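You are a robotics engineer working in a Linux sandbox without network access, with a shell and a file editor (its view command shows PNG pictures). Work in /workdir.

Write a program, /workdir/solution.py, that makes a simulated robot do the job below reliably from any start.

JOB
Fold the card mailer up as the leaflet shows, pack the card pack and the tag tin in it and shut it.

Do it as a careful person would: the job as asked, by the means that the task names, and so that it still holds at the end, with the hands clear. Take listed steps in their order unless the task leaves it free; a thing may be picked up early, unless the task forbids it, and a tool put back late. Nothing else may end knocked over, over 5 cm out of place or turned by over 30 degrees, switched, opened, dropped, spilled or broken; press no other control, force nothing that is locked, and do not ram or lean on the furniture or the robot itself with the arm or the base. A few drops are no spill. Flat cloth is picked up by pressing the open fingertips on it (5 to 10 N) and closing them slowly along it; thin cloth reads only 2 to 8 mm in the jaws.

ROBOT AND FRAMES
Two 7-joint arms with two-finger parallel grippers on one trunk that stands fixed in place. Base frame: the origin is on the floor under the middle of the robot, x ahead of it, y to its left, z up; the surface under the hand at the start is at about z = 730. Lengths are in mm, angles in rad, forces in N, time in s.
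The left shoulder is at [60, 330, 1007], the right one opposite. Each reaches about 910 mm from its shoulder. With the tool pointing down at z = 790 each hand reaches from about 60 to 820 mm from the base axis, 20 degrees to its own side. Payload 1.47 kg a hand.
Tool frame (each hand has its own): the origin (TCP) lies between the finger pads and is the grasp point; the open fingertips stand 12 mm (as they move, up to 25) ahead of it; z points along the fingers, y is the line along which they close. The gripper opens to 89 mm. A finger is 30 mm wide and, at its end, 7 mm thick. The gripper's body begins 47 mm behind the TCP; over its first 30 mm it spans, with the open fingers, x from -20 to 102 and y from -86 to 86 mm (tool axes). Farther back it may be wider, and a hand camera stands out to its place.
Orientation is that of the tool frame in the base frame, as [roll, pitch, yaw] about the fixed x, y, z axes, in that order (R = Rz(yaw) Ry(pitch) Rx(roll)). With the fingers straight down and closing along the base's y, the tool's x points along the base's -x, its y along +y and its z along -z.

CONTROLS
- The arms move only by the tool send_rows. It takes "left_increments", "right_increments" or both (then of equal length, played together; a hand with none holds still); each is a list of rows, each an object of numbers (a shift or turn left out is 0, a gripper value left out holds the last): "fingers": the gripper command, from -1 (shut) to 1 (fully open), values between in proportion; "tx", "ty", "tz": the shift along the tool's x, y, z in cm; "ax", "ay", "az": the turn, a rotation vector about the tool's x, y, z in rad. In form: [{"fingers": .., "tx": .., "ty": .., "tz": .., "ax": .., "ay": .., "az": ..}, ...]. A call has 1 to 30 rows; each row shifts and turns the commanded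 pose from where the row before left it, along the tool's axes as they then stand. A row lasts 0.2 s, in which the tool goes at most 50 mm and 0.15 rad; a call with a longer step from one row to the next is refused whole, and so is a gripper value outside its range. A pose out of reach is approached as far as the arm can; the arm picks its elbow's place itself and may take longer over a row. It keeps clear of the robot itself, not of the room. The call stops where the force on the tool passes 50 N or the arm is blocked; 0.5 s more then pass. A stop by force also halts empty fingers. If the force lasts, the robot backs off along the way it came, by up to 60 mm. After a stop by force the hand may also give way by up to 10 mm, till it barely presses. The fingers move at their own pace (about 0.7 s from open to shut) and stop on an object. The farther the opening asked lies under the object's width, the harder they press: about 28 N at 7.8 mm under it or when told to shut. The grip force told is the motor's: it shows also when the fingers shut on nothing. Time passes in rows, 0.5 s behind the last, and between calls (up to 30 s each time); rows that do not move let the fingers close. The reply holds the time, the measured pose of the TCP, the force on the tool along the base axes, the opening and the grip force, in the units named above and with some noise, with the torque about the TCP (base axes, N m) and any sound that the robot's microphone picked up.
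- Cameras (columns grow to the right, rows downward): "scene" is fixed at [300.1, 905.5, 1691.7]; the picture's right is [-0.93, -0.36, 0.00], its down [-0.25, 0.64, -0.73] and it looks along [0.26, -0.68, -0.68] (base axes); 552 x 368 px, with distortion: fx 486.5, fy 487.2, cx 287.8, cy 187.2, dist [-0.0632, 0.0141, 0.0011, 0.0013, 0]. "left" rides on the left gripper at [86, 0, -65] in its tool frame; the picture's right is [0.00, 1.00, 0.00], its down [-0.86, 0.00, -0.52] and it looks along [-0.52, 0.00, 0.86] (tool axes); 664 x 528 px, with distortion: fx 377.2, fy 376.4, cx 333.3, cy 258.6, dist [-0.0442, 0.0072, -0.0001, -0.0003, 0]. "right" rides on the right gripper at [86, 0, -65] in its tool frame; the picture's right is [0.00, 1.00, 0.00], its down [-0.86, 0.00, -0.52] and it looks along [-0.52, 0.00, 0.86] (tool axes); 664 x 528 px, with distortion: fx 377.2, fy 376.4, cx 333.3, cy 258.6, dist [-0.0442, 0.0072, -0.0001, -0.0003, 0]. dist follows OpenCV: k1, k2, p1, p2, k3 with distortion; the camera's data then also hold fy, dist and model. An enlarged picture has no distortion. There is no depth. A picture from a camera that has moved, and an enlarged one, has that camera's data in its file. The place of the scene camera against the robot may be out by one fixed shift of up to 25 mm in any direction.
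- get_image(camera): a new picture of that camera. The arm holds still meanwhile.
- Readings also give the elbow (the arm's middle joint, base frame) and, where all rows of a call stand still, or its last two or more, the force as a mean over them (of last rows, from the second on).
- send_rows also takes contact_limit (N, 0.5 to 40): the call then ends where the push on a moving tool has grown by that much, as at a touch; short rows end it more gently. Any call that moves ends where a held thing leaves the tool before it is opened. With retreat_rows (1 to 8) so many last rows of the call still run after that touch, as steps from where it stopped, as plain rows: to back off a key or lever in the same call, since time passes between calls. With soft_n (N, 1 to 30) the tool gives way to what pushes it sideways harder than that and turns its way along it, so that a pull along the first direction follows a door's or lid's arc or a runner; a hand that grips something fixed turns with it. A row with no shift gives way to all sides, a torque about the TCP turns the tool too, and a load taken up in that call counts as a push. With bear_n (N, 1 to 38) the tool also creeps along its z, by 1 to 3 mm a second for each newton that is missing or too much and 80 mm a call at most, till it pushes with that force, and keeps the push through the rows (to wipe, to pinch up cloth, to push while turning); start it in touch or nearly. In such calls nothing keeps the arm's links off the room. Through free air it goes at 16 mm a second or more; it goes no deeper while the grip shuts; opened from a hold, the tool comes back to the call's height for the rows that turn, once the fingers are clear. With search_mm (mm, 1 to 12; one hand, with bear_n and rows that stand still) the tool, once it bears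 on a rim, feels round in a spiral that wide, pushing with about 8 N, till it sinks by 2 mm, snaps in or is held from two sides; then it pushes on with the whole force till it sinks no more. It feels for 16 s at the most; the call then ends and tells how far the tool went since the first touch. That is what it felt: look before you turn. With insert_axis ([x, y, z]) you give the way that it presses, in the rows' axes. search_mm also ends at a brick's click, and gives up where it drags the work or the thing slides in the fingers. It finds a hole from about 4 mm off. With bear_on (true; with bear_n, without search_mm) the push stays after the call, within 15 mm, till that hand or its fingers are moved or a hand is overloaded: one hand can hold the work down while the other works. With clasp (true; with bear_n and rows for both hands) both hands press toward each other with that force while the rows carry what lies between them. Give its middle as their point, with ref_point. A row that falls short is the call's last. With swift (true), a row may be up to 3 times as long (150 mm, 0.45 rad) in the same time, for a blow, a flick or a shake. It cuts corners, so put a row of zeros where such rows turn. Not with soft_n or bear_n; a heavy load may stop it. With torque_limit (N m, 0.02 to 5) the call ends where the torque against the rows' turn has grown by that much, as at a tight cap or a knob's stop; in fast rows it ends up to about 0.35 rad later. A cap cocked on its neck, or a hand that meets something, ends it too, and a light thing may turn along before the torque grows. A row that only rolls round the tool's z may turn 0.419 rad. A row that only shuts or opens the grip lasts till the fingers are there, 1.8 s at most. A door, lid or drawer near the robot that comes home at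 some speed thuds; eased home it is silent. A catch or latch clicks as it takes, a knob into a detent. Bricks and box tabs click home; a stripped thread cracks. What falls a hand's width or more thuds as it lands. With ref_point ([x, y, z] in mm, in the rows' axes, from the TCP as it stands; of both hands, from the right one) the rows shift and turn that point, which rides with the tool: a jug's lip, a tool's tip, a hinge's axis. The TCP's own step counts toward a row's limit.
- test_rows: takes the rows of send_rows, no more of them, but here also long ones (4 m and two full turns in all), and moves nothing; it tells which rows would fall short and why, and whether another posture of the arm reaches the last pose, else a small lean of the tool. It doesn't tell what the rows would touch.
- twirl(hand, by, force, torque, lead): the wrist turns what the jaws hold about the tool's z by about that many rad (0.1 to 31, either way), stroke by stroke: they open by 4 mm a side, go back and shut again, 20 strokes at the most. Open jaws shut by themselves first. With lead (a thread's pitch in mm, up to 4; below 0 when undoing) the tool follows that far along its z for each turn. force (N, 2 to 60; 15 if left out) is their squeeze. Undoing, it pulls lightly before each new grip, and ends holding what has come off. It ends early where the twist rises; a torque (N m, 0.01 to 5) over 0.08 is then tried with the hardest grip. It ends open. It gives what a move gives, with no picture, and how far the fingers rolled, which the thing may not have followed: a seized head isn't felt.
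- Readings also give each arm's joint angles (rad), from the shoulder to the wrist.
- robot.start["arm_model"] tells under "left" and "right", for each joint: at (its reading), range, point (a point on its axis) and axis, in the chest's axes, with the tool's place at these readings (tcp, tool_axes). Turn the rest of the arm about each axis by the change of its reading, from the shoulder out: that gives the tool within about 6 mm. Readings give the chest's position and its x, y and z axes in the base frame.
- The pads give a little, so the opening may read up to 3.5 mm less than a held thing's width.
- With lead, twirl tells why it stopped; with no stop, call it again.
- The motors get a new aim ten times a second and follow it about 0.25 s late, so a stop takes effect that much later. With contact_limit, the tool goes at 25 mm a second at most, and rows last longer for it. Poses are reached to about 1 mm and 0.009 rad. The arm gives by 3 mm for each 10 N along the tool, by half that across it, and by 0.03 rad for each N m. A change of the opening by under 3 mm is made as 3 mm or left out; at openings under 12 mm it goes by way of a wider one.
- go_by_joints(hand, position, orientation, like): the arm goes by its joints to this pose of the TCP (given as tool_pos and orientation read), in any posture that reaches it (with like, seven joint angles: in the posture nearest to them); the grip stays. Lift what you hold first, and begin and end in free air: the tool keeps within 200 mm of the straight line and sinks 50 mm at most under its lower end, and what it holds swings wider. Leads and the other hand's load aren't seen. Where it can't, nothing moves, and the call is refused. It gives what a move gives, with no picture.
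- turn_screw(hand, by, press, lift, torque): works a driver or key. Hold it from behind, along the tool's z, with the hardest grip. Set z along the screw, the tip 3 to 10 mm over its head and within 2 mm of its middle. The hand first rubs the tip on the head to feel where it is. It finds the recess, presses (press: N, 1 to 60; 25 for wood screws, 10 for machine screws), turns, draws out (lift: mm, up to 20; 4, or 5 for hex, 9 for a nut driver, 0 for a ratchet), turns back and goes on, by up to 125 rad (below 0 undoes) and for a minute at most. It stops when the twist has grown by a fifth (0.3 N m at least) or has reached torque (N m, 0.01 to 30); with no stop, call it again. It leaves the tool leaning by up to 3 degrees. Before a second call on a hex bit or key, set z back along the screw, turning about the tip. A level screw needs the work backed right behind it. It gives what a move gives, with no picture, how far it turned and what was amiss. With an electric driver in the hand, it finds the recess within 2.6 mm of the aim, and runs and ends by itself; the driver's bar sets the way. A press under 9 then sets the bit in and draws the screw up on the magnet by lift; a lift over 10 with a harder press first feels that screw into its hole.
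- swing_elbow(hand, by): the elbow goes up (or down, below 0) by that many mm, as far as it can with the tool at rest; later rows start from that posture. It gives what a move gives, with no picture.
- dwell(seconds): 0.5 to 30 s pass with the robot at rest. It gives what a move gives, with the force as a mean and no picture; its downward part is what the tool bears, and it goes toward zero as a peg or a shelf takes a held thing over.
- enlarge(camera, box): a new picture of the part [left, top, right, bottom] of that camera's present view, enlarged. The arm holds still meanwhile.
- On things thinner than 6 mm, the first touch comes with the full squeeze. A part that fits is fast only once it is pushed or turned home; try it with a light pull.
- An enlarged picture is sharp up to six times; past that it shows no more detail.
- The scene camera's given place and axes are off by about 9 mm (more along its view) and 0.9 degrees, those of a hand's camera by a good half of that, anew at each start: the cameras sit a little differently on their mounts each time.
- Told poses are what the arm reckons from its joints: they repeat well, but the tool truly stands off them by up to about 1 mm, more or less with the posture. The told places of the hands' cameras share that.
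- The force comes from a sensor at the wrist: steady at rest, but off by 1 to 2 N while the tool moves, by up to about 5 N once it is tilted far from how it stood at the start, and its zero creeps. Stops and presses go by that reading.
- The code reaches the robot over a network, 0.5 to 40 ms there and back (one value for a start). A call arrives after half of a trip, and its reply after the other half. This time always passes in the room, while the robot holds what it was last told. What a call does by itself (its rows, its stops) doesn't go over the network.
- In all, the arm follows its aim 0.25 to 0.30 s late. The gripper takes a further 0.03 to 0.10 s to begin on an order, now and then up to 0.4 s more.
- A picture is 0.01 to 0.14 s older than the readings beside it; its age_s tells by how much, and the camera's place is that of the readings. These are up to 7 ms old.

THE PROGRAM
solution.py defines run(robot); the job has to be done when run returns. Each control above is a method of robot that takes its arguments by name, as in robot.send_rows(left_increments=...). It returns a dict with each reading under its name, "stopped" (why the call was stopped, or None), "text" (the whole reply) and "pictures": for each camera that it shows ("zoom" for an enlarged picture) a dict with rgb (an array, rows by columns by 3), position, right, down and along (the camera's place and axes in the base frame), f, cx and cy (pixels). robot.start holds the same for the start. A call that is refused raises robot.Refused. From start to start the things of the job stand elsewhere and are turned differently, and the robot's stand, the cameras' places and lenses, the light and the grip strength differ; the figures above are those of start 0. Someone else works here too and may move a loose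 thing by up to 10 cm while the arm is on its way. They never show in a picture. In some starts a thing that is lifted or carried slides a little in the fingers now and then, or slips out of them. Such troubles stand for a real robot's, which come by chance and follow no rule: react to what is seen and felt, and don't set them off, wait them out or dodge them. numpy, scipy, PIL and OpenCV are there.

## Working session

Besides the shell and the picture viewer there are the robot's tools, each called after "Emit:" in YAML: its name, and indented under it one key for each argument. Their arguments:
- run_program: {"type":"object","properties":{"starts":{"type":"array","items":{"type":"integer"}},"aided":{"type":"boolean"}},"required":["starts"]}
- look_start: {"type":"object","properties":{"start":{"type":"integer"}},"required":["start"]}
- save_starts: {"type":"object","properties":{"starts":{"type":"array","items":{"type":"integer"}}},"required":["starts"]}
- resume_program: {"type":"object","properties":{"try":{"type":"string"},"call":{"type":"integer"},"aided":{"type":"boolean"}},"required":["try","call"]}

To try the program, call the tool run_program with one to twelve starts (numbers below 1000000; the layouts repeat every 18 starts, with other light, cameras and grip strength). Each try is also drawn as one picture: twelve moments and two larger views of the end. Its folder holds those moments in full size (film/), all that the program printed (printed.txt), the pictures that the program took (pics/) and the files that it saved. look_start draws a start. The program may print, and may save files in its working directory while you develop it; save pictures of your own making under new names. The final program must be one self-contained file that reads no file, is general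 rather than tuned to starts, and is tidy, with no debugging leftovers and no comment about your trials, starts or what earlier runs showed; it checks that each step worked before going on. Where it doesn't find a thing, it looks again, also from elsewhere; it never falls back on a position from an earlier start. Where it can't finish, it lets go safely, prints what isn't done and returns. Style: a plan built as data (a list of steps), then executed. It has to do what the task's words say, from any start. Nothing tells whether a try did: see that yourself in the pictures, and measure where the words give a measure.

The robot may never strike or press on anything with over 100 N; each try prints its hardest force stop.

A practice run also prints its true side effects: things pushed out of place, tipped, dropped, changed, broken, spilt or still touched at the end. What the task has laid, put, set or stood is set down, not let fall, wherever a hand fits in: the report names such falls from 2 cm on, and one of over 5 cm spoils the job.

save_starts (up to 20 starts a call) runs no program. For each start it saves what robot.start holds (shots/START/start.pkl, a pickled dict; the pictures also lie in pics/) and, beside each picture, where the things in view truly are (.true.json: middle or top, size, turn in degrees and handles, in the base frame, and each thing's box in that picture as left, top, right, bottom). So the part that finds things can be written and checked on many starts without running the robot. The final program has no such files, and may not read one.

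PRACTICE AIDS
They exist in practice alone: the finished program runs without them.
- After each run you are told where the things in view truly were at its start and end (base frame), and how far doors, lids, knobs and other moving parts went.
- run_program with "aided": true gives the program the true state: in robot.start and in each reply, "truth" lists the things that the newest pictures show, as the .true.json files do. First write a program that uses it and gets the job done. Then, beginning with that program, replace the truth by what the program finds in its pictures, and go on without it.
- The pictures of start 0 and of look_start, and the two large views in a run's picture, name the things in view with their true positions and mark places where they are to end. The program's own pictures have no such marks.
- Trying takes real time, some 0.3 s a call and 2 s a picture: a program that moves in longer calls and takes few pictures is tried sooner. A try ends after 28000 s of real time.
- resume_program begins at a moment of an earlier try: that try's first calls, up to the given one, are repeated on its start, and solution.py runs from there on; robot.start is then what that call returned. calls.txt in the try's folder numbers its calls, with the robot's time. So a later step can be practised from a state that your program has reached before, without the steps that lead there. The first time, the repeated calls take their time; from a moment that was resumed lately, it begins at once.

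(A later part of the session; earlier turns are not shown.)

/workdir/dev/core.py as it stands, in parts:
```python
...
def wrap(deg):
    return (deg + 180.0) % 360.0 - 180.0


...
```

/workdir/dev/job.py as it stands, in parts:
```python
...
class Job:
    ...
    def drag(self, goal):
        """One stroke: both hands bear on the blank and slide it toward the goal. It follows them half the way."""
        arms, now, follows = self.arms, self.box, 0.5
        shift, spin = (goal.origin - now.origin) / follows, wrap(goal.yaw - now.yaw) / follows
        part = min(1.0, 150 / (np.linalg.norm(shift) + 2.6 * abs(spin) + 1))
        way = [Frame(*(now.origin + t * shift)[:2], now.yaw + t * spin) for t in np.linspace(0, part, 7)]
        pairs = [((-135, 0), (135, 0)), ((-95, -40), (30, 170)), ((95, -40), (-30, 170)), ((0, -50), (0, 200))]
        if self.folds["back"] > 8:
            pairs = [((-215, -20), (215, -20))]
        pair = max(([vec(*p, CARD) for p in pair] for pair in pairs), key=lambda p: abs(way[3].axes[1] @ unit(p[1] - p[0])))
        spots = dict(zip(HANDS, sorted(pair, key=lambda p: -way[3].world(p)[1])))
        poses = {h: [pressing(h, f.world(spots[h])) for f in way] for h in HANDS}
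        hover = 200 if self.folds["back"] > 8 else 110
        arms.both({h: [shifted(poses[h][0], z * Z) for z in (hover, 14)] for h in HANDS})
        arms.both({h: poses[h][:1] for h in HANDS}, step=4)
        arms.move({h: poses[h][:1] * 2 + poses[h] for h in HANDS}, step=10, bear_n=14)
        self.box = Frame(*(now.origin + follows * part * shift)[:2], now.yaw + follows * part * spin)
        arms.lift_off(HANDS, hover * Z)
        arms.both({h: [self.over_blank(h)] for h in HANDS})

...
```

```bash
cd /workdir; python3 - <<'E'
f='dev/job.py'; s=open(f).read()
a='''        """One stroke: both hands bear on the blank and slide it toward the goal. It follows them half the way."""
        arms, now, follows = self.arms, self.box, 0.5
        shift, spin = (goal.origin - now.origin) / follows, wrap(goal.yaw - now.yaw) / follows
'''
b='''        """One stroke: both hands bear on the blank and slide it toward the goal. It follows them about half the way.

        Toward the table's edge they go no farther than the blank could, with its front ears still on the table."""
        arms, now, follows = self.arms, self.box, 0.5
        shift, spin = (goal.origin - now.origin) / follows, wrap(goal.yaw - now.yaw) / follows
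        shift[0] = max(shift[0], self.edge + 68 - now.origin[0])
'''
assert s.count(a)==1; open(f,'w').write(s.replace(a,b))
E
dev/mk final; mkdir -p dev/old/v054; cp dev/core.py dev/eyes.py dev/job.py solution.py dev/old/v054/; awk 'length>135' solution.py | wc -l; python3 -m pyflakes solution.py 2>&1 | head
```

```text
0
python3.13: No module named pyflakes
```

Emit:
run_program:
  starts: [54000,54007,54009,54010,54011,54013,54014,54015,54016,54017,54022,54024]

```text
start 54000: the program ran to its end; ended at 901 s after 512 calls; force stops 1, the hardest at 50 N; side effects: none; picture: runs/054_start54000/film.png
truly, at the start (base frame, mm): card mailer middle [582.0, 71.0, 731.0], turned -57.0 degrees; card pack middle [573.0, 360.0, 739.0], turned 0.0 degrees; card mailer inside top [585.0, 73.0, 733.0], turned -57.0 degrees; tag tin middle [617.0, -325.0, 739.0], turned -72.0 degrees; card mailer left inner wall middle [469.0, 241.0, 731.0], turned to 0.0 degrees (shut 90.0, open 0.0); card mailer left back ear middle [588.0, 228.0, 731.0], turned to 0.0 degrees (shut 90.0, open 0.0); card mailer left wall top middle [488.0, 213.0, 731.0], turned to 0.0 degrees (shut 90.0, open 0.0); card mailer right front ear middle [575.0, -86.0, 731.0], turned to -0.0 degrees (shut 90.0, open 0.0); card mailer left lid wing middle [673.0, 269.0, 731.0], turned to 0.0 degrees (shut 90.0, open 0.0); leaf pane middle [596.0, 509.0, 739.0], turned 0.0 degrees; card mailer left outer wall middle [507.0, 184.0, 731.0], turned to 0.0 degrees (shut 90.0, open 0.0); card mailer front wall middle [504.0, 20.0, 731.0], turned to 0.0 degrees (shut 90.0, open 0.0); leaf pane middle [701.0, 497.0, 739.0], turned 144.0 degrees; leaf pane middle [593.0, 592.0, 739.0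], turned -94.0 degrees; card mailer right outer wall middle [656.0, -42.0, 731.0], turned to 0.0 degrees (shut 90.0, open 0.0); card mailer left front ear middle [435.0, 127.0, 731.0], turned to -0.0 degrees (shut 90.0, open 0.0)
truly, at the end (base frame, mm): card mailer left wall top middle [488.0, 110.0, 795.0], turned to 83.0 degrees (shut 90.0, open 0.0); card mailer right wall top middle [505.0, -90.0, 795.0], turned to 82.7 degrees (shut 90.0, open 0.0); card mailer left front ear middle [454.0, 107.0, 762.0], turned to 89.5 degrees (shut 90.0, open 0.0); card mailer right front ear middle [470.0, -93.0, 762.0], turned to 89.5 degrees (shut 90.0, open 0.0); card mailer left lid wing middle [489.0, 101.0, 769.0], turned to 92.0 degrees (shut 90.0, open 0.0); card mailer left outer wall middle [488.0, 113.0, 763.0], turned to 89.6 degrees (shut 90.0, open 0.0); card mailer left inner wall middle [489.0, 106.0, 764.0], turned to 96.3 degrees (shut 90.0, open 0.0); card mailer right lid wing middle [504.0, -82.0, 769.0], turned to 89.1 degrees (shut 90.0, open 0.0); card mailer right inner wall middle [504.0, -86.0, 764.0], turned to 96.6 degrees (shut 90.0, open 0.0); card mailer right outer wall middle [505.0, -93.0, 763.0], turned to 89.6 degrees (shut 90.0, open 0.0); card mailer lid middle [497.0, 10.0, 792.0], turned to 91.0 degrees (shut 90.0, open 0.0); card mailer front wall middle [435.0, 5.0, 763.0], turned to 89.2 degrees (shut 90.0, open 0.0); card mailer tuck flap middle [438.0, 5.0, 762.0], turned to 88.5 degrees (shut 90.0, open 0.0); card mailer back wall middle [557.0, 15.0, 763.0], turned to 91.2 degrees (shut 90.0, open 0.0)
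truly, parts that move: card mailer left inner wall turns from 90 (shut) to 0 (open) degrees: 0 at the start, 0 to 109.1 on the way, 96.3 at the end; card mailer left back ear turns from 90 (shut) to 0 (open) degrees: 0 at the start, -78.8 to 171.7 on the way, 89.6 at the end; card mailer left wall top turns from 90 (shut) to 0 (open) degrees: 0 at the start, -0.8 to 99.6 on the way, 83 at the end; card mailer right front ear turns from 90 (shut) to 0 (open) degrees: -0 at the start, -24.7 to 172 on the way, 89.5 at the end; card mailer left lid wing turns from 90 (shut) to 0 (open) degrees: 0 at the start, -13.2 to 170 on the way, 92 at the end; card mailer left outer wall turns from 90 (shut) to 0 (open) degrees: 0 at the start, -0.4 to 90.4 on the way, 89.6 at the end; card mailer front wall turns from 90 (shut) to 0 (open) degrees: 0 at the start, -3.9 to 147.3 on the way, 89.2 at the end; card mailer right outer wall turns from 90 (shut) to 0 (open) degrees: 0 at the start, 0 to 90.4 on the way, 89.6 at the end
shut the lid: the right hand was stopped (stopped in row 10 (left hand): the force on the tool passed its limit at 50 N (the readings are from after the stop); the commanded pose is now the measured one)
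The mailer is folded, packed and shut.

start 54007: the program ran to its end; ended at 789 s after 470 calls; force stops 0; side effects: none; picture: runs/054_start54007/film.png
truly, at the start (base frame, mm): card mailer middle [446.0, 112.0, 731.0], turned -118.0 degrees; card pack middle [486.0, 425.0, 739.0], turned -139.0 degrees; card mailer inside top [449.0, 110.0, 733.0], turned -118.0 degrees; tag tin middle [549.0, -181.0, 739.0], turned -90.0 degrees; card mailer right lid wing middle [554.0, -78.0, 731.0], turned to 0.0 degrees (shut 90.0, open 0.0); card mailer right back ear middle [466.0, -44.0, 731.0], turned to 0.0 degrees (shut 90.0, open 0.0); card mailer lid middle [608.0, 24.0, 731.0], turned to -0.0 degrees (shut 90.0, open 0.0); card mailer back wall middle [528.0, 67.0, 731.0], turned to -0.0 degrees (shut 90.0, open 0.0); card mailer tuck flap middle [685.0, -18.0, 731.0], turned to -0.0 degrees (shut 90.0, open 0.0); card mailer left wall top middle [527.0, 261.0, 731.0], turned to 0.0 degrees (shut 90.0, open 0.0); card mailer left inner wall middle [543.0, 291.0, 731.0], turned to 0.0 degrees (shut 90.0, open 0.0); card mailer left front ear middle [426.0, 267.0, 731.0], turned to -0.0 degrees (shut 90.0, open 0.0); card mailer left outer wall middle [510.0, 230.0, 731.0], turned to 0.0 degrees (shut 90.0, open 0.0); card mailer right outer wall middle [382.0, -7.0, 731.0], turned to 0.0 degrees (shut 90.0, open 0.0); card mailer right wall top middle [365.0, -38.0, 731.0], turned to 0.0 degrees (shut 90.0, open 0.0); card mailer right inner wall middle [349.0, -68.0, 731.0], turned to 0.0 degrees (shut 90.0, open 0.0)
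truly, at the end (base frame, mm): card mailer left wall top middle [425.0, 192.0, 795.0], turned to 82.9 degrees (shut 90.0, open 0.0); card mailer right wall top middle [436.0, -8.0, 795.0], turned to 82.1 degrees (shut 90.0, open 0.0); card mailer left front ear middle [391.0, 190.0, 762.0], turned to 89.5 degrees (shut 90.0, open 0.0); card mailer right front ear middle [402.0, -10.0, 762.0], turned to 89.5 degrees (shut 90.0, open 0.0); card mailer left lid wing middle [426.0, 182.0, 769.0], turned to 93.0 degrees (shut 90.0, open 0.0); card mailer right lid wing middle [436.0, -1.0, 769.0], turned to 89.1 degrees (shut 90.0, open 0.0); card mailer left outer wall middle [425.0, 195.0, 763.0], turned to 89.6 degrees (shut 90.0, open 0.0); card mailer left inner wall middle [425.0, 188.0, 764.0], turned to 96.4 degrees (shut 90.0, open 0.0); card mailer right inner wall middle [436.0, -5.0, 764.0], turned to 97.2 degrees (shut 90.0, open 0.0); card mailer right outer wall middle [436.0, -12.0, 763.0], turned to 89.6 degrees (shut 90.0, open 0.0); card mailer lid middle [431.0, 92.0, 792.0], turned to 91.2 degrees (shut 90.0, open 0.0); card mailer front wall middle [369.0, 88.0, 763.0], turned to 89.3 degrees (shut 90.0, open 0.0); card mailer tuck flap middle [372.0, 88.0, 762.0], turned to 88.4 degrees (shut 90.0, open 0.0); card mailer back wall middle [491.0, 95.0, 763.0], turned to 91.0 degrees (shut 90.0, open 0.0)
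truly, parts that move: card mailer right lid wing turns from 90 (shut) to 0 (open) degrees: 0 at the start, -13 to 168.9 on the way, 89.1 at the end; card mailer right back ear turns from 90 (shut) to 0 (open) degrees: 0 at the start, -77.9 to 172 on the way, 89.6 at the end; card mailer lid turns from 90 (shut) to 0 (open) degrees: -0 at the start, -0.7 to 91.2 on the way, 91.2 at the end; card mailer back wall turns from 90 (shut) to 0 (open) degrees: -0 at the start, -0.6 to 162.8 on the way, 91 at the end; card mailer tuck flap turns from 90 (shut) to 0 (open) degrees: -0 at the start, -0.5 to 118.8 on the way, 88.4 at the end; card mailer left wall top turns from 90 (shut) to 0 (open) degrees: 0 at the start, -0.8 to 99.5 on the way, 82.9 at the end; card mailer left inner wall turns from 90 (shut) to 0 (open) degrees: 0 at the start, 0 to 108.6 on the way, 96.4 at the end; card mailer left front ear turns from 90 (shut) to 0 (open) degrees: -0 at the start, -20.9 to 172 on the way, 89.5 at the end
The mailer is folded, packed and shut.

start 54009: the program ran to its end; ended at 795 s after 470 calls; force stops 0; side effects: none; picture: runs/054_start54009/film.png
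truly, at the start (base frame, mm): card mailer middle [544.0, 113.0, 731.0], turned -58.0 degrees; card pack middle [585.0, 413.0, 739.0], turned -159.0 degrees; card mailer inside top [548.0, 115.0, 733.0], turned -58.0 degrees; tag tin middle [632.0, -201.0, 739.0], turned -91.0 degrees; card mailer left inner wall middle [436.0, 286.0, 731.0], turned to 0.0 degrees (shut 90.0, open 0.0); card mailer left wall top middle [454.0, 257.0, 731.0], turned to 0.0 degrees (shut 90.0, open 0.0); card mailer left outer wall middle [472.0, 228.0, 731.0], turned to 0.0 degrees (shut 90.0, open 0.0); card mailer left front ear middle [399.0, 172.0, 731.0], turned to -0.0 degrees (shut 90.0, open 0.0); card mailer right front ear middle [534.0, -43.0, 731.0], turned to -0.0 degrees (shut 90.0, open 0.0); card mailer left back ear middle [554.0, 270.0, 731.0], turned to 0.0 degrees (shut 90.0, open 0.0); card mailer front wall middle [466.0, 64.0, 731.0], turned to 0.0 degrees (shut 90.0, open 0.0); card mailer right outer wall middle [616.0, -1.0, 731.0], turned to 0.0 degrees (shut 90.0, open 0.0); card mailer right wall top middle [635.0, -31.0, 731.0], turned to 0.0 degrees (shut 90.0, open 0.0); card mailer right inner wall middle [653.0, -60.0, 731.0], turned to 0.0 degrees (shut 90.0, open 0.0); card mailer left lid wing middle [640.0, 310.0, 731.0], turned to 0.0 degrees (shut 90.0, open 0.0); card mailer back wall middle [623.0, 163.0, 731.0], turned to -0.0 degrees (shut 90.0, open 0.0)
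truly, at the end (base frame, mm): card mailer left wall top middle [475.0, 182.0, 795.0], turned to 82.6 degrees (shut 90.0, open 0.0); card mailer right wall top middle [494.0, -18.0, 795.0], turned to 82.3 degrees (shut 90.0, open 0.0); card mailer left front ear middle [441.0, 179.0, 762.0], turned to 89.5 degrees (shut 90.0, open 0.0); card mailer right front ear middle [460.0, -21.0, 762.0], turned to 89.5 degrees (shut 90.0, open 0.0); card mailer left lid wing middle [476.0, 174.0, 769.0], turned to 89.1 degrees (shut 90.0, open 0.0); card mailer left outer wall middle [475.0, 185.0, 763.0], turned to 89.6 degrees (shut 90.0, open 0.0); card mailer left inner wall middle [476.0, 178.0, 764.0], turned to 96.7 degrees (shut 90.0, open 0.0); card mailer right lid wing middle [494.0, -9.0, 769.0], turned to 91.2 degrees (shut 90.0, open 0.0); card mailer right inner wall middle [494.0, -14.0, 764.0], turned to 97.0 degrees (shut 90.0, open 0.0); card mailer right outer wall middle [494.0, -21.0, 763.0], turned to 89.6 degrees (shut 90.0, open 0.0); card mailer lid middle [485.0, 82.0, 792.0], turned to 91.1 degrees (shut 90.0, open 0.0); card mailer front wall middle [423.0, 76.0, 763.0], turned to 89.2 degrees (shut 90.0, open 0.0); card mailer tuck flap middle [426.0, 77.0, 762.0], turned to 88.5 degrees (shut 90.0, open 0.0); card mailer back wall middle [545.0, 88.0, 763.0], turned to 91.1 degrees (shut 90.0, open 0.0)
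truly, parts that move: card mailer left inner wall turns from 90 (shut) to 0 (open) degrees: 0 at the start, 0 to 109.8 on the way, 96.7 at the end; card mailer left wall top turns from 90 (shut) to 0 (open) degrees: 0 at the start, -0.8 to 99.5 on the way, 82.6 at the end; card mailer left outer wall turns from 90 (shut) to 0 (open) degrees: 0 at the start, -1.7 to 90.4 on the way, 89.6 at the end; card mailer left front ear turns from 90 (shut) to 0 (open) degrees: -0 at the start, -35.1 to 172 on the way, 89.5 at the end; card mailer right front ear turns from 90 (shut) to 0 (open) degrees: -0 at the start, -35.1 to 171.7 on the way, 89.5 at the end; card mailer left back ear turns from 90 (shut) to 0 (open) degrees: 0 at the start, -78.8 to 171.7 on the way, 89.6 at the end; card mailer front wall turns from 90 (shut) to 0 (open) degrees: 0 at the start, -4.1 to 150.8 on the way, 89.2 at the end; card mailer right outer wall turns from 90 (shut) to 0 (open) degrees: 0 at the start, 0 to 90.4 on the way, 89.6 at the end
The mailer is folded, packed and shut.

start 54010: the program ran to its end; ended at 861 s after 504 calls; force stops 1, the hardest at 50 N; side effects: none; picture: runs/054_start54010/film.png
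truly, at the start (base frame, mm): card mailer middle [539.0, -70.0, 731.0], turned 31.0 degrees; card pack middle [564.0, 295.0, 739.0], turned 13.0 degrees; card mailer inside top [537.0, -66.0, 733.0], turned 31.0 degrees; tag tin middle [530.0, -338.0, 739.0], turned -90.0 degrees; card mailer right lid wing middle [542.0, 149.0, 731.0], turned to 0.0 degrees (shut 90.0, open 0.0); card mailer right back ear middle [601.0, 74.0, 731.0], turned to 0.0 degrees (shut 90.0, open 0.0); card mailer lid middle [444.0, 88.0, 731.0], turned to 0.0 degrees (shut 90.0, open 0.0); card mailer tuck flap middle [399.0, 164.0, 731.0], turned to -0.0 degrees (shut 90.0, open 0.0); card mailer back wall middle [491.0, 10.0, 731.0], turned to -0.0 degrees (shut 90.0, open 0.0); card mailer left front ear middle [477.0, -214.0, 731.0], turned to -0.0 degrees (shut 90.0, open 0.0); card mailer front wall middle [587.0, -149.0, 731.0], turned to 0.0 degrees (shut 90.0, open 0.0); card mailer right outer wall middle [655.0, 0.0, 731.0], turned to 0.0 degrees (shut 90.0, open 0.0); card mailer right wall top middle [685.0, 18.0, 731.0], turned to 0.0 degrees (shut 90.0, open 0.0); card mailer right inner wall middle [714.0, 35.0, 731.0], turned to 0.0 degrees (shut 90.0, open 0.0); card mailer left outer wall middle [423.0, -139.0, 731.0], turned to 0.0 degrees (shut 90.0, open 0.0); card mailer left lid wing middle [345.0, 30.0, 731.0], turned to 0.0 degrees (shut 90.0, open 0.0)
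truly, at the end (base frame, mm): card mailer left wall top middle [425.0, 109.0, 795.0], turned to 83.5 degrees (shut 90.0, open 0.0); card mailer right wall top middle [429.0, -91.0, 795.0], turned to 82.1 degrees (shut 90.0, open 0.0); card mailer left front ear middle [391.0, 108.0, 762.0], turned to 89.5 degrees (shut 90.0, open 0.0); card mailer right front ear middle [395.0, -92.0, 762.0], turned to 89.5 degrees (shut 90.0, open 0.0); card mailer left lid wing middle [425.0, 101.0, 769.0], turned to 89.1 degrees (shut 90.0, open 0.0); card mailer right lid wing middle [429.0, -83.0, 769.0], turned to 89.1 degrees (shut 90.0, open 0.0); card mailer left outer wall middle [425.0, 113.0, 763.0], turned to 89.6 degrees (shut 90.0, open 0.0); card mailer left inner wall middle [425.0, 105.0, 764.0], turned to 95.8 degrees (shut 90.0, open 0.0); card mailer right outer wall middle [429.0, -94.0, 763.0], turned to 89.6 degrees (shut 90.0, open 0.0); card mailer right inner wall middle [429.0, -87.0, 764.0], turned to 97.1 degrees (shut 90.0, open 0.0); card mailer lid middle [427.0, 9.0, 792.0], turned to 91.0 degrees (shut 90.0, open 0.0); card mailer front wall middle [365.0, 8.0, 763.0], turned to 89.2 degrees (shut 90.0, open 0.0); card mailer tuck flap middle [368.0, 8.0, 762.0], turned to 88.6 degrees (shut 90.0, open 0.0); card mailer back wall middle [488.0, 10.0, 763.0], turned to 91.2 degrees (shut 90.0, open 0.0)
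truly, parts that move: card mailer right lid wing turns from 90 (shut) to 0 (open) degrees: 0 at the start, -12.7 to 166.5 on the way, 89.1 at the end; card mailer right back ear turns from 90 (shut) to 0 (open) degrees: 0 at the start, -78.8 to 172 on the way, 89.6 at the end; card mailer lid turns from 90 (shut) to 0 (open) degrees: 0 at the start, -0.7 to 91 on the way, 91 at the end; card mailer tuck flap turns from 90 (shut) to 0 (open) degrees: -0 at the start, -0.4 to 118 on the way, 88.6 at the end; card mailer back wall turns from 90 (shut) to 0 (open) degrees: -0 at the start, -0.9 to 163.2 on the way, 91.2 at the end; card mailer left front ear turns from 90 (shut) to 0 (open) degrees: -0 at the start, -27.9 to 172 on the way, 89.5 at the end; card mailer front wall turns from 90 (shut) to 0 (open) degrees: 0 at the start, -4.4 to 148.8 on the way, 89.2 at the end; card mailer right outer wall turns from 90 (shut) to 0 (open) degrees: 0 at the start, 0 to 90.4 on the way, 89.6 at the end
The mailer is folded, packed and shut.

start 54011: the program ran to its end; ended at 876 s after 520 calls; force stops 0; side effects: none; picture: runs/054_start54011/film.png
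truly, at the start (base frame, mm): card mailer middle [559.0, 27.0, 731.0], turned -119.0 degrees; card pack middle [648.0, 336.0, 739.0], turned 117.0 degrees; card mailer inside top [562.0, 25.0, 733.0], turned -119.0 degrees; tag tin middle [599.0, -310.0, 739.0], turned -108.0 degrees; card mailer left front ear middle [539.0, 183.0, 731.0], turned to -0.0 degrees (shut 90.0, open 0.0); card mailer right inner wall middle [461.0, -152.0, 731.0], turned to 0.0 degrees (shut 90.0, open 0.0); card mailer right wall top middle [477.0, -122.0, 731.0], turned to 0.0 degrees (shut 90.0, open 0.0); card mailer right outer wall middle [494.0, -91.0, 731.0], turned to 0.0 degrees (shut 90.0, open 0.0); card mailer right front ear middle [417.0, -41.0, 731.0], turned to -0.0 degrees (shut 90.0, open 0.0); card mailer left wall top middle [640.0, 176.0, 731.0], turned to 0.0 degrees (shut 90.0, open 0.0); card mailer left inner wall middle [656.0, 206.0, 731.0], turned to 0.0 degrees (shut 90.0, open 0.0); card mailer left outer wall middle [623.0, 146.0, 731.0], turned to 0.0 degrees (shut 90.0, open 0.0); card mailer front wall middle [477.0, 72.0, 731.0], turned to 0.0 degrees (shut 90.0, open 0.0); card mailer right back ear middle [578.0, -129.0, 731.0], turned to 0.0 degrees (shut 90.0, open 0.0); leaf pane middle [596.0, 509.0, 739.0], turned 0.0 degrees; card mailer back wall middle [640.0, -18.0, 731.0], turned to -0.0 degrees (shut 90.0, open 0.0)
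truly, at the end (base frame, mm): card mailer left wall top middle [485.0, 131.0, 795.0], turned to 82.7 degrees (shut 90.0, open 0.0); card mailer right wall top middle [498.0, -69.0, 795.0], turned to 81.7 degrees (shut 90.0, open 0.0); card mailer left front ear middle [450.0, 129.0, 762.0], turned to 89.5 degrees (shut 90.0, open 0.0); card mailer right front ear middle [464.0, -71.0, 762.0], turned to 89.5 degrees (shut 90.0, open 0.0); card mailer left lid wing middle [485.0, 123.0, 769.0], turned to 89.1 degrees (shut 90.0, open 0.0); card mailer left outer wall middle [484.0, 135.0, 763.0], turned to 89.6 degrees (shut 90.0, open 0.0); card mailer left inner wall middle [485.0, 127.0, 764.0], turned to 96.6 degrees (shut 90.0, open 0.0); card mailer right lid wing middle [498.0, -59.0, 769.0], turned to 92.9 degrees (shut 90.0, open 0.0); card mailer right inner wall middle [498.0, -65.0, 764.0], turned to 97.5 degrees (shut 90.0, open 0.0); card mailer right outer wall middle [499.0, -72.0, 763.0], turned to 89.6 degrees (shut 90.0, open 0.0); card mailer lid middle [492.0, 31.0, 792.0], turned to 91.0 degrees (shut 90.0, open 0.0); card mailer front wall middle [430.0, 27.0, 763.0], turned to 89.2 degrees (shut 90.0, open 0.0); card mailer tuck flap middle [433.0, 27.0, 762.0], turned to 88.6 degrees (shut 90.0, open 0.0); card mailer back wall middle [552.0, 35.0, 763.0], turned to 91.2 degrees (shut 90.0, open 0.0)
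truly, parts that move: card mailer left front ear turns from 90 (shut) to 0 (open) degrees: -0 at the start, -28.4 to 172 on the way, 89.5 at the end; card mailer right inner wall turns from 90 (shut) to 0 (open) degrees: 0 at the start, -0.1 to 109.5 on the way, 97.5 at the end; card mailer right wall top turns from 90 (shut) to 0 (open) degrees: 0 at the start, -0.8 to 98.5 on the way, 81.7 at the end; card mailer right outer wall turns from 90 (shut) to 0 (open) degrees: 0 at the start, 0 to 90.4 on the way, 89.6 at the end; card mailer right front ear turns from 90 (shut) to 0 (open) degrees: -0 at the start, -28.4 to 172 on the way, 89.5 at the end; card mailer left wall top turns from 90 (shut) to 0 (open) degrees: 0 at the start, -0.9 to 98.9 on the way, 82.7 at the end; card mailer left inner wall turns from 90 (shut) to 0 (open) degrees: 0 at the start, 0 to 108.6 on the way, 96.6 at the end; card mailer left outer wall turns from 90 (shut) to 0 (open) degrees: 0 at the start, -2.3 to 90.4 on the way, 89.6 at the end
The mailer is folded, packed and shut.

start 54013: the program ran to its end; ended at 878 s after 511 calls; force stops 0; side effects: none; picture: runs/054_start54013/film.png
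truly, at the start (base frame, mm): card mailer middle [449.0, 48.0, 731.0], turned -62.0 degrees; card pack middle [518.0, 355.0, 739.0], turned -13.0 degrees; card mailer inside top [453.0, 50.0, 733.0], turned -62.0 degrees; tag tin middle [513.0, -232.0, 739.0], turned -79.0 degrees; card mailer right front ear middle [429.0, -107.0, 731.0], turned to -0.0 degrees (shut 90.0, open 0.0); card mailer right outer wall middle [513.0, -71.0, 731.0], turned to 0.0 degrees (shut 90.0, open 0.0); card mailer right wall top middle [529.0, -102.0, 731.0], turned to 0.0 degrees (shut 90.0, open 0.0); card mailer right inner wall middle [546.0, -132.0, 731.0], turned to 0.0 degrees (shut 90.0, open 0.0); card mailer left back ear middle [470.0, 204.0, 731.0], turned to 0.0 degrees (shut 90.0, open 0.0); card mailer left inner wall middle [353.0, 228.0, 731.0], turned to 0.0 degrees (shut 90.0, open 0.0); card mailer left wall top middle [369.0, 198.0, 731.0], turned to 0.0 degrees (shut 90.0, open 0.0); card mailer left lid wing middle [559.0, 237.0, 731.0], turned to 0.0 degrees (shut 90.0, open 0.0); card mailer front wall middle [368.0, 5.0, 731.0], turned to 0.0 degrees (shut 90.0, open 0.0); card mailer left outer wall middle [386.0, 167.0, 731.0], turned to 0.0 degrees (shut 90.0, open 0.0); card mailer right back ear middle [590.0, -21.0, 731.0], turned to 0.0 degrees (shut 90.0, open 0.0); card mailer back wall middle [532.0, 92.0, 731.0], turned to -0.0 degrees (shut 90.0, open 0.0)
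truly, at the end (base frame, mm): card mailer left wall top middle [433.0, 144.0, 795.0], turned to 84.8 degrees (shut 90.0, open 0.0); card mailer right wall top middle [439.0, -56.0, 795.0], turned to 80.7 degrees (shut 90.0, open 0.0); card mailer left front ear middle [399.0, 143.0, 762.0], turned to 89.5 degrees (shut 90.0, open 0.0); card mailer right front ear middle [404.0, -57.0, 762.0], turned to 89.5 degrees (shut 90.0, open 0.0); card mailer left lid wing middle [434.0, 136.0, 769.0], turned to 90.1 degrees (shut 90.0, open 0.0); card mailer right lid wing middle [439.0, -48.0, 769.0], turned to 89.1 degrees (shut 90.0, open 0.0); card mailer left outer wall middle [433.0, 148.0, 763.0], turned to 89.6 degrees (shut 90.0, open 0.0); card mailer left inner wall middle [433.0, 141.0, 764.0], turned to 94.6 degrees (shut 90.0, open 0.0); card mailer right inner wall middle [439.0, -52.0, 765.0], turned to 98.6 degrees (shut 90.0, open 0.0); card mailer right outer wall middle [439.0, -59.0, 763.0], turned to 89.6 degrees (shut 90.0, open 0.0); card mailer lid middle [436.0, 44.0, 792.0], turned to 91.0 degrees (shut 90.0, open 0.0); card mailer front wall middle [374.0, 42.0, 763.0], turned to 89.2 degrees (shut 90.0, open 0.0); card mailer tuck flap middle [377.0, 43.0, 762.0], turned to 88.6 degrees (shut 90.0, open 0.0); card mailer back wall middle [497.0, 46.0, 763.0], turned to 91.2 degrees (shut 90.0, open 0.0)
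truly, parts that move: card mailer right front ear turns from 90 (shut) to 0 (open) degrees: -0 at the start, -35.6 to 172 on the way, 89.5 at the end; card mailer right outer wall turns from 90 (shut) to 0 (open) degrees: 0 at the start, 0 to 90.4 on the way, 89.6 at the end; card mailer right wall top turns from 90 (shut) to 0 (open) degrees: 0 at the start, -0.8 to 91.5 on the way, 80.7 at the end; card mailer right inner wall turns from 90 (shut) to 0 (open) degrees: 0 at the start, -0.1 to 110.7 on the way, 98.6 at the end; card mailer left back ear turns from 90 (shut) to 0 (open) degrees: 0 at the start, -78.8 to 171.8 on the way, 89.6 at the end; card mailer left inner wall turns from 90 (shut) to 0 (open) degrees: 0 at the start, 0 to 109.4 on the way, 94.6 at the end; card mailer left wall top turns from 90 (shut) to 0 (open) degrees: 0 at the start, -0.8 to 99.3 on the way, 84.8 at the end; card mailer left lid wing turns from 90 (shut) to 0 (open) degrees: 0 at the start, -13.1 to 172 on the way, 90.1 at the end
The mailer is folded, packed and shut.

start 54014: the program ran to its end; ended at 807 s after 472 calls; force stops 0; side effects: none; picture: runs/054_start54014/film.png
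truly, at the start (base frame, mm): card mailer middle [578.0, 151.0, 731.0], turned -58.0 degrees; card pack middle [586.0, 396.0, 739.0], turned -93.0 degrees; card mailer inside top [582.0, 153.0, 733.0], turned -58.0 degrees; tag tin middle [619.0, -247.0, 739.0], turned -65.0 degrees; card mailer right front ear middle [568.0, -6.0, 731.0], turned to -0.0 degrees (shut 90.0, open 0.0); card mailer front wall middle [500.0, 101.0, 731.0], turned to 0.0 degrees (shut 90.0, open 0.0); card mailer right outer wall middle [650.0, 36.0, 731.0], turned to 0.0 degrees (shut 90.0, open 0.0); card mailer right wall top middle [669.0, 7.0, 731.0], turned to 0.0 degrees (shut 90.0, open 0.0); card mailer right inner wall middle [687.0, -22.0, 731.0], turned to 0.0 degrees (shut 90.0, open 0.0); leaf pane middle [593.0, 642.0, 739.0], turned -94.0 degrees; card mailer left front ear middle [433.0, 209.0, 731.0], turned to -0.0 degrees (shut 90.0, open 0.0); leaf pane middle [596.0, 559.0, 739.0], turned 0.0 degrees; card mailer right back ear middle [724.0, 92.0, 731.0], turned to 0.0 degrees (shut 90.0, open 0.0); card mailer back wall middle [657.0, 200.0, 731.0], turned to -0.0 degrees (shut 90.0, open 0.0); card mailer left outer wall middle [506.0, 265.0, 731.0], turned to 0.0 degrees (shut 90.0, open 0.0)
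truly, at the end (base frame, mm): card mailer left wall top middle [475.0, 137.0, 795.0], turned to 82.4 degrees (shut 90.0, open 0.0); card mailer right wall top middle [491.0, -63.0, 795.0], turned to 82.3 degrees (shut 90.0, open 0.0); card mailer left front ear middle [441.0, 134.0, 762.0], turned to 89.5 degrees (shut 90.0, open 0.0); card mailer right front ear middle [457.0, -65.0, 762.0], turned to 89.5 degrees (shut 90.0, open 0.0); card mailer left lid wing middle [476.0, 129.0, 769.0], turned to 89.2 degrees (shut 90.0, open 0.0); card mailer left outer wall middle [475.0, 140.0, 763.0], turned to 89.6 degrees (shut 90.0, open 0.0); card mailer left inner wall middle [476.0, 133.0, 764.0], turned to 96.9 degrees (shut 90.0, open 0.0); card mailer right lid wing middle [491.0, -55.0, 769.0], turned to 89.1 degrees (shut 90.0, open 0.0); card mailer right inner wall middle [491.0, -59.0, 764.0], turned to 97.0 degrees (shut 90.0, open 0.0); card mailer right outer wall middle [491.0, -66.0, 763.0], turned to 89.6 degrees (shut 90.0, open 0.0); card mailer lid middle [483.0, 37.0, 792.0], turned to 91.0 degrees (shut 90.0, open 0.0); card mailer front wall middle [421.0, 32.0, 763.0], turned to 89.2 degrees (shut 90.0, open 0.0); card mailer tuck flap middle [424.0, 33.0, 762.0], turned to 88.6 degrees (shut 90.0, open 0.0); card mailer back wall middle [544.0, 42.0, 763.0], turned to 91.2 degrees (shut 90.0, open 0.0)
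truly, parts that move: card mailer right front ear turns from 90 (shut) to 0 (open) degrees: -0 at the start, -29.9 to 172 on the way, 89.5 at the end; card mailer front wall turns from 90 (shut) to 0 (open) degrees: 0 at the start, -4.6 to 149.8 on the way, 89.2 at the end; card mailer right outer wall turns from 90 (shut) to 0 (open) degrees: 0 at the start, -0.1 to 90.4 on the way, 89.6 at the end; card mailer right wall top turns from 90 (shut) to 0 (open) degrees: 0 at the start, -0.7 to 99.3 on the way, 82.3 at the end; card mailer right inner wall turns from 90 (shut) to 0 (open) degrees: 0 at the start, -0.1 to 109 on the way, 97 at the end; card mailer left front ear turns from 90 (shut) to 0 (open) degrees: -0 at the start, -29.9 to 171.9 on the way, 89.5 at the end; card mailer right back ear turns from 90 (shut) to 0 (open) degrees: 0 at the start, -78.8 to 172 on the way, 89.6 at the end; card mailer back wall turns from 90 (shut) to 0 (open) degrees: -0 at the start, -0.9 to 163.2 on the way, 91.2 at the end
The mailer is folded, packed and shut.

start 54015: the program ran to its end; ended at 805 s after 477 calls; force stops 0; side effects: none; picture: runs/054_start54015/film.png
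truly, at the start (base frame, mm): card mailer middle [555.0, 54.0, 731.0], turned -58.0 degrees; card pack middle [637.0, 398.0, 739.0], turned -82.0 degrees; card mailer inside top [559.0, 56.0, 733.0], turned -58.0 degrees; tag tin middle [627.0, -274.0, 739.0], turned -80.0 degrees; card mailer left inner wall middle [448.0, 227.0, 731.0], turned to 0.0 degrees (shut 90.0, open 0.0); card mailer left wall top middle [466.0, 198.0, 731.0], turned to 0.0 degrees (shut 90.0, open 0.0); card mailer right front ear middle [545.0, -103.0, 731.0], turned to -0.0 degrees (shut 90.0, open 0.0); card mailer left back ear middle [566.0, 210.0, 731.0], turned to 0.0 degrees (shut 90.0, open 0.0); card mailer left outer wall middle [484.0, 168.0, 731.0], turned to 0.0 degrees (shut 90.0, open 0.0); card mailer front wall middle [477.0, 5.0, 731.0], turned to 0.0 degrees (shut 90.0, open 0.0); card mailer left lid wing middle [652.0, 250.0, 731.0], turned to 0.0 degrees (shut 90.0, open 0.0); card mailer right outer wall middle [627.0, -61.0, 731.0], turned to 0.0 degrees (shut 90.0, open 0.0); card mailer left front ear middle [410.0, 113.0, 731.0], turned to -0.0 degrees (shut 90.0, open 0.0); card mailer right wall top middle [645.0, -91.0, 731.0], turned to 0.0 degrees (shut 90.0, open 0.0); card mailer right inner wall middle [663.0, -120.0, 731.0], turned to 0.0 degrees (shut 90.0, open 0.0); card mailer back wall middle [635.0, 103.0, 731.0], turned to -0.0 degrees (shut 90.0, open 0.0)
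truly, at the end (base frame, mm): card mailer left wall top middle [463.0, 122.0, 795.0], turned to 82.4 degrees (shut 90.0, open 0.0); card mailer right wall top middle [479.0, -78.0, 795.0], turned to 82.3 degrees (shut 90.0, open 0.0); card mailer left front ear middle [429.0, 119.0, 762.0], turned to 89.5 degrees (shut 90.0, open 0.0); card mailer right front ear middle [445.0, -80.0, 762.0], turned to 89.5 degrees (shut 90.0, open 0.0); card mailer left lid wing middle [464.0, 114.0, 769.0], turned to 89.1 degrees (shut 90.0, open 0.0); card mailer left outer wall middle [463.0, 125.0, 763.0], turned to 89.6 degrees (shut 90.0, open 0.0); card mailer right lid wing middle [479.0, -70.0, 769.0], turned to 89.1 degrees (shut 90.0, open 0.0); card mailer left inner wall middle [463.0, 118.0, 764.0], turned to 96.9 degrees (shut 90.0, open 0.0); card mailer right inner wall middle [479.0, -74.0, 764.0], turned to 96.9 degrees (shut 90.0, open 0.0); card mailer right outer wall middle [479.0, -81.0, 763.0], turned to 89.6 degrees (shut 90.0, open 0.0); card mailer lid middle [471.0, 22.0, 792.0], turned to 91.2 degrees (shut 90.0, open 0.0); card mailer front wall middle [409.0, 17.0, 763.0], turned to 89.3 degrees (shut 90.0, open 0.0); card mailer tuck flap middle [412.0, 17.0, 762.0], turned to 88.4 degrees (shut 90.0, open 0.0); card mailer back wall middle [532.0, 27.0, 763.0], turned to 91.1 degrees (shut 90.0, open 0.0)
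truly, parts that move: card mailer left inner wall turns from 90 (shut) to 0 (open) degrees: 0 at the start, 0 to 109 on the way, 96.9 at the end; card mailer left wall top turns from 90 (shut) to 0 (open) degrees: 0 at the start, -0.8 to 99.5 on the way, 82.4 at the end; card mailer right front ear turns from 90 (shut) to 0 (open) degrees: -0 at the start, -29.4 to 172 on the way, 89.5 at the end; card mailer left back ear turns from 90 (shut) to 0 (open) degrees: 0 at the start, -76.8 to 169.1 on the way, 89.6 at the end; card mailer left outer wall turns from 90 (shut) to 0 (open) degrees: 0 at the start, -0.2 to 90.4 on the way, 89.6 at the end; card mailer front wall turns from 90 (shut) to 0 (open) degrees: 0 at the start, -3.7 to 149.2 on the way, 89.3 at the end; card mailer left lid wing turns from 90 (shut) to 0 (open) degrees: 0 at the start, -12.9 to 169.1 on the way, 89.1 at the end; card mailer right outer wall turns from 90 (shut) to 0 (open) degrees: 0 at the start, 0 to 90.1 on the way, 89.6 at the end
The mailer is folded, packed and shut.

start 54016: the program ran to its end; ended at 800 s after 457 calls; force stops 0; side effects: none; picture: runs/054_start54016/film.png
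truly, at the start (base frame, mm): card mailer middle [482.0, 66.0, 731.0], turned -96.0 degrees; card pack middle [598.0, 388.0, 739.0], turned -116.0 degrees; card mailer inside top [486.0, 66.0, 733.0], turned -96.0 degrees; tag tin middle [616.0, -249.0, 739.0], turned -62.0 degrees; card mailer left front ear middle [403.0, 202.0, 731.0], turned to -0.0 degrees (shut 90.0, open 0.0); card mailer left wall top middle [499.0, 235.0, 731.0], turned to 0.0 degrees (shut 90.0, open 0.0); card mailer left outer wall middle [495.0, 201.0, 731.0], turned to 0.0 degrees (shut 90.0, open 0.0); card mailer left inner wall middle [502.0, 269.0, 731.0], turned to 0.0 degrees (shut 90.0, open 0.0); card mailer left back ear middle [586.0, 184.0, 731.0], turned to 0.0 degrees (shut 90.0, open 0.0); card mailer front wall middle [390.0, 75.0, 731.0], turned to 0.0 degrees (shut 90.0, open 0.0); card mailer back wall middle [575.0, 57.0, 731.0], turned to -0.0 degrees (shut 90.0, open 0.0); card mailer left lid wing middle [678.0, 163.0, 731.0], turned to 0.0 degrees (shut 90.0, open 0.0); card mailer right front ear middle [379.0, -52.0, 731.0], turned to -0.0 degrees (shut 90.0, open 0.0); card mailer lid middle [666.0, 48.0, 731.0], turned to -0.0 degrees (shut 90.0, open 0.0)
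truly, at the end (base frame, mm): card mailer left wall top middle [430.0, 131.0, 795.0], turned to 82.8 degrees (shut 90.0, open 0.0); card mailer right wall top middle [435.0, -70.0, 795.0], turned to 82.5 degrees (shut 90.0, open 0.0); card mailer left front ear middle [396.0, 130.0, 762.0], turned to 89.5 degrees (shut 90.0, open 0.0); card mailer right front ear middle [401.0, -70.0, 762.0], turned to 89.5 degrees (shut 90.0, open 0.0); card mailer left lid wing middle [431.0, 123.0, 769.0], turned to 89.1 degrees (shut 90.0, open 0.0); card mailer right lid wing middle [435.0, -62.0, 769.0], turned to 89.1 degrees (shut 90.0, open 0.0); card mailer left outer wall middle [430.0, 134.0, 763.0], turned to 89.6 degrees (shut 90.0, open 0.0); card mailer left inner wall middle [430.0, 127.0, 764.0], turned to 96.5 degrees (shut 90.0, open 0.0); card mailer right outer wall middle [435.0, -73.0, 763.0], turned to 89.6 degrees (shut 90.0, open 0.0); card mailer right inner wall middle [435.0, -66.0, 764.0], turned to 96.8 degrees (shut 90.0, open 0.0); card mailer lid middle [433.0, 31.0, 792.0], turned to 91.0 degrees (shut 90.0, open 0.0); card mailer front wall middle [371.0, 29.0, 763.0], turned to 89.2 degrees (shut 90.0, open 0.0); card mailer tuck flap middle [374.0, 29.0, 762.0], turned to 88.6 degrees (shut 90.0, open 0.0); card mailer back wall middle [494.0, 32.0, 763.0], turned to 91.2 degrees (shut 90.0, open 0.0)
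truly, parts that move: card mailer left front ear turns from 90 (shut) to 0 (open) degrees: -0 at the start, -26.4 to 172 on the way, 89.5 at the end; card mailer left wall top turns from 90 (shut) to 0 (open) degrees: 0 at the start, -0.8 to 98.9 on the way, 82.8 at the end; card mailer left outer wall turns from 90 (shut) to 0 (open) degrees: 0 at the start, -0.6 to 90.4 on the way, 89.6 at the end; card mailer left inner wall turns from 90 (shut) to 0 (open) degrees: 0 at the start, 0 to 108.5 on the way, 96.5 at the end; card mailer left back ear turns from 90 (shut) to 0 (open) degrees: 0 at the start, -78.8 to 171.9 on the way, 89.6 at the end; card mailer front wall turns from 90 (shut) to 0 (open) degrees: 0 at the start, -4 to 148.3 on the way, 89.2 at the end; card mailer back wall turns from 90 (shut) to 0 (open) degrees: -0 at the start, -0.6 to 163.4 on the way, 91.2 at the end; card mailer left lid wing turns from 90 (shut) to 0 (open) degrees: 0 at the start, -12.8 to 168.5 on the way, 89.1 at the end
The mailer is folded, packed and shut.

start 54017: the program ran to its end; ended at 764 s after 460 calls; force stops 0; side effects: none; picture: runs/054_start54017/film.png
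truly, at the start (base frame, mm): card mailer middle [483.0, 50.0, 731.0], turned -108.0 degrees; card pack middle [532.0, 350.0, 739.0], turned -105.0 degrees; card mailer inside top [487.0, 49.0, 733.0], turned -108.0 degrees; tag tin middle [583.0, -319.0, 739.0], turned -68.0 degrees; card mailer left front ear middle [434.0, 199.0, 731.0], turned to -0.0 degrees (shut 90.0, open 0.0); card mailer right inner wall middle [421.0, -144.0, 731.0], turned to 0.0 degrees (shut 90.0, open 0.0); card mailer left outer wall middle [524.0, 179.0, 731.0], turned to 0.0 degrees (shut 90.0, open 0.0); card mailer front wall middle [394.0, 78.0, 731.0], turned to 0.0 degrees (shut 90.0, open 0.0); card mailer left wall top middle [534.0, 212.0, 731.0], turned to 0.0 degrees (shut 90.0, open 0.0); card mailer right wall top middle [432.0, -112.0, 731.0], turned to 0.0 degrees (shut 90.0, open 0.0); card mailer left inner wall middle [545.0, 245.0, 731.0], turned to 0.0 degrees (shut 90.0, open 0.0); card mailer right outer wall middle [442.0, -78.0, 731.0], turned to 0.0 degrees (shut 90.0, open 0.0); card mailer right back ear middle [532.0, -99.0, 731.0], turned to 0.0 degrees (shut 90.0, open 0.0); card mailer right front ear middle [357.0, -43.0, 731.0], turned to -0.0 degrees (shut 90.0, open 0.0); card mailer left back ear middle [609.0, 144.0, 731.0], turned to 0.0 degrees (shut 90.0, open 0.0); card mailer back wall middle [572.0, 22.0, 731.0], turned to -0.0 degrees (shut 90.0, open 0.0)
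truly, at the end (base frame, mm): card mailer middle [427.0, 26.0, 731.0], turned -88.0 degrees; card mailer left wall top middle [423.0, 126.0, 795.0], turned to 82.2 degrees (shut 90.0, open 0.0); card mailer right wall top middle [432.0, -74.0, 795.0], turned to 82.8 degrees (shut 90.0, open 0.0); card mailer left front ear middle [389.0, 125.0, 762.0], turned to 89.5 degrees (shut 90.0, open 0.0); card mailer right front ear middle [397.0, -75.0, 762.0], turned to 89.5 degrees (shut 90.0, open 0.0); card mailer left lid wing middle [424.0, 118.0, 769.0], turned to 89.1 degrees (shut 90.0, open 0.0); card mailer right lid wing middle [431.0, -66.0, 769.0], turned to 89.1 degrees (shut 90.0, open 0.0); card mailer left outer wall middle [423.0, 130.0, 763.0], turned to 89.6 degrees (shut 90.0, open 0.0); card mailer left inner wall middle [423.0, 122.0, 764.0], turned to 97.1 degrees (shut 90.0, open 0.0); card mailer right inner wall middle [431.0, -70.0, 764.0], turned to 96.5 degrees (shut 90.0, open 0.0); card mailer right outer wall middle [432.0, -77.0, 763.0], turned to 89.6 degrees (shut 90.0, open 0.0); card mailer lid middle [428.0, 26.0, 792.0], turned to 91.0 degrees (shut 90.0, open 0.0); card mailer front wall middle [365.0, 24.0, 763.0], turned to 89.2 degrees (shut 90.0, open 0.0); card mailer tuck flap middle [368.0, 24.0, 762.0], turned to 88.6 degrees (shut 90.0, open 0.0); card mailer back wall middle [488.0, 29.0, 763.0], turned to 91.2 degrees (shut 90.0, open 0.0)
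truly, parts that move: card mailer left front ear turns from 90 (shut) to 0 (open) degrees: -0 at the start, -27.8 to 172 on the way, 89.5 at the end; card mailer right inner wall turns from 90 (shut) to 0 (open) degrees: 0 at the start, -0.2 to 109.4 on the way, 96.5 at the end; card mailer left outer wall turns from 90 (shut) to 0 (open) degrees: 0 at the start, -2.3 to 90.4 on the way, 89.6 at the end; card mailer front wall turns from 90 (shut) to 0 (open) degrees: 0 at the start, -4.3 to 148.5 on the way, 89.2 at the end; card mailer left wall top turns from 90 (shut) to 0 (open) degrees: 0 at the start, -0.8 to 99.6 on the way, 82.2 at the end; card mailer right wall top turns from 90 (shut) to 0 (open) degrees: 0 at the start, -0.8 to 98 on the way, 82.8 at the end; card mailer left inner wall turns from 90 (shut) to 0 (open) degrees: 0 at the start, 0 to 109.1 on the way, 97.1 at the end; card mailer right outer wall turns from 90 (shut) to 0 (open) degrees: 0 at the start, -0.1 to 90.4 on the way, 89.6 at the end
The mailer is folded, packed and shut.

start 54022: the program ran to its end; ended at 838 s after 501 calls; force stops 1, the hardest at 50 N; side effects: none; picture: runs/054_start54022/film.png
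truly, at the start (base frame, mm): card mailer middle [463.0, 53.0, 731.0], turned -93.0 degrees; card pack middle [545.0, 360.0, 739.0], turned -151.0 degrees; card mailer inside top [467.0, 52.0, 733.0], turned -93.0 degrees; tag tin middle [565.0, -277.0, 739.0], turned -70.0 degrees; card mailer left inner wall middle [475.0, 256.0, 731.0], turned to 0.0 degrees (shut 90.0, open 0.0); card mailer left wall top middle [473.0, 222.0, 731.0], turned to 0.0 degrees (shut 90.0, open 0.0); card mailer right inner wall middle [451.0, -151.0, 731.0], turned to 0.0 degrees (shut 90.0, open 0.0); card mailer left outer wall middle [471.0, 187.0, 731.0], turned to 0.0 degrees (shut 90.0, open 0.0); card mailer right wall top middle [453.0, -117.0, 731.0], turned to 0.0 degrees (shut 90.0, open 0.0); card mailer left front ear middle [379.0, 185.0, 731.0], turned to -0.0 degrees (shut 90.0, open 0.0); card mailer right outer wall middle [455.0, -82.0, 731.0], turned to 0.0 degrees (shut 90.0, open 0.0); card mailer right front ear middle [364.0, -69.0, 731.0], turned to -0.0 degrees (shut 90.0, open 0.0); card mailer left back ear middle [562.0, 175.0, 731.0], turned to 0.0 degrees (shut 90.0, open 0.0); card mailer right back ear middle [547.0, -80.0, 731.0], turned to 0.0 degrees (shut 90.0, open 0.0); card mailer front wall middle [370.0, 58.0, 731.0], turned to 0.0 degrees (shut 90.0, open 0.0); card mailer right lid wing middle [641.0, -73.0, 731.0], turned to 0.0 degrees (shut 90.0, open 0.0)
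truly, at the end (base frame, mm): card mailer left wall top middle [394.0, 138.0, 795.0], turned to 83.3 degrees (shut 90.0, open 0.0); card mailer right wall top middle [404.0, -63.0, 795.0], turned to 82.3 degrees (shut 90.0, open 0.0); card mailer left front ear middle [360.0, 136.0, 762.0], turned to 89.5 degrees (shut 90.0, open 0.0); card mailer right front ear middle [370.0, -64.0, 762.0], turned to 89.5 degrees (shut 90.0, open 0.0); card mailer left lid wing middle [395.0, 130.0, 769.0], turned to 89.1 degrees (shut 90.0, open 0.0); card mailer right lid wing middle [404.0, -55.0, 769.0], turned to 89.1 degrees (shut 90.0, open 0.0); card mailer left outer wall middle [394.0, 141.0, 763.0], turned to 89.6 degrees (shut 90.0, open 0.0); card mailer left inner wall middle [395.0, 134.0, 764.0], turned to 96.0 degrees (shut 90.0, open 0.0); card mailer right inner wall middle [404.0, -59.0, 764.0], turned to 97.0 degrees (shut 90.0, open 0.0); card mailer right outer wall middle [405.0, -66.0, 763.0], turned to 89.6 degrees (shut 90.0, open 0.0); card mailer lid middle [400.0, 38.0, 792.0], turned to 91.0 degrees (shut 90.0, open 0.0); card mailer front wall middle [338.0, 34.0, 763.0], turned to 89.2 degrees (shut 90.0, open 0.0); card mailer tuck flap middle [341.0, 35.0, 762.0], turned to 88.6 degrees (shut 90.0, open 0.0); card mailer back wall middle [460.0, 41.0, 763.0], turned to 91.2 degrees (shut 90.0, open 0.0)
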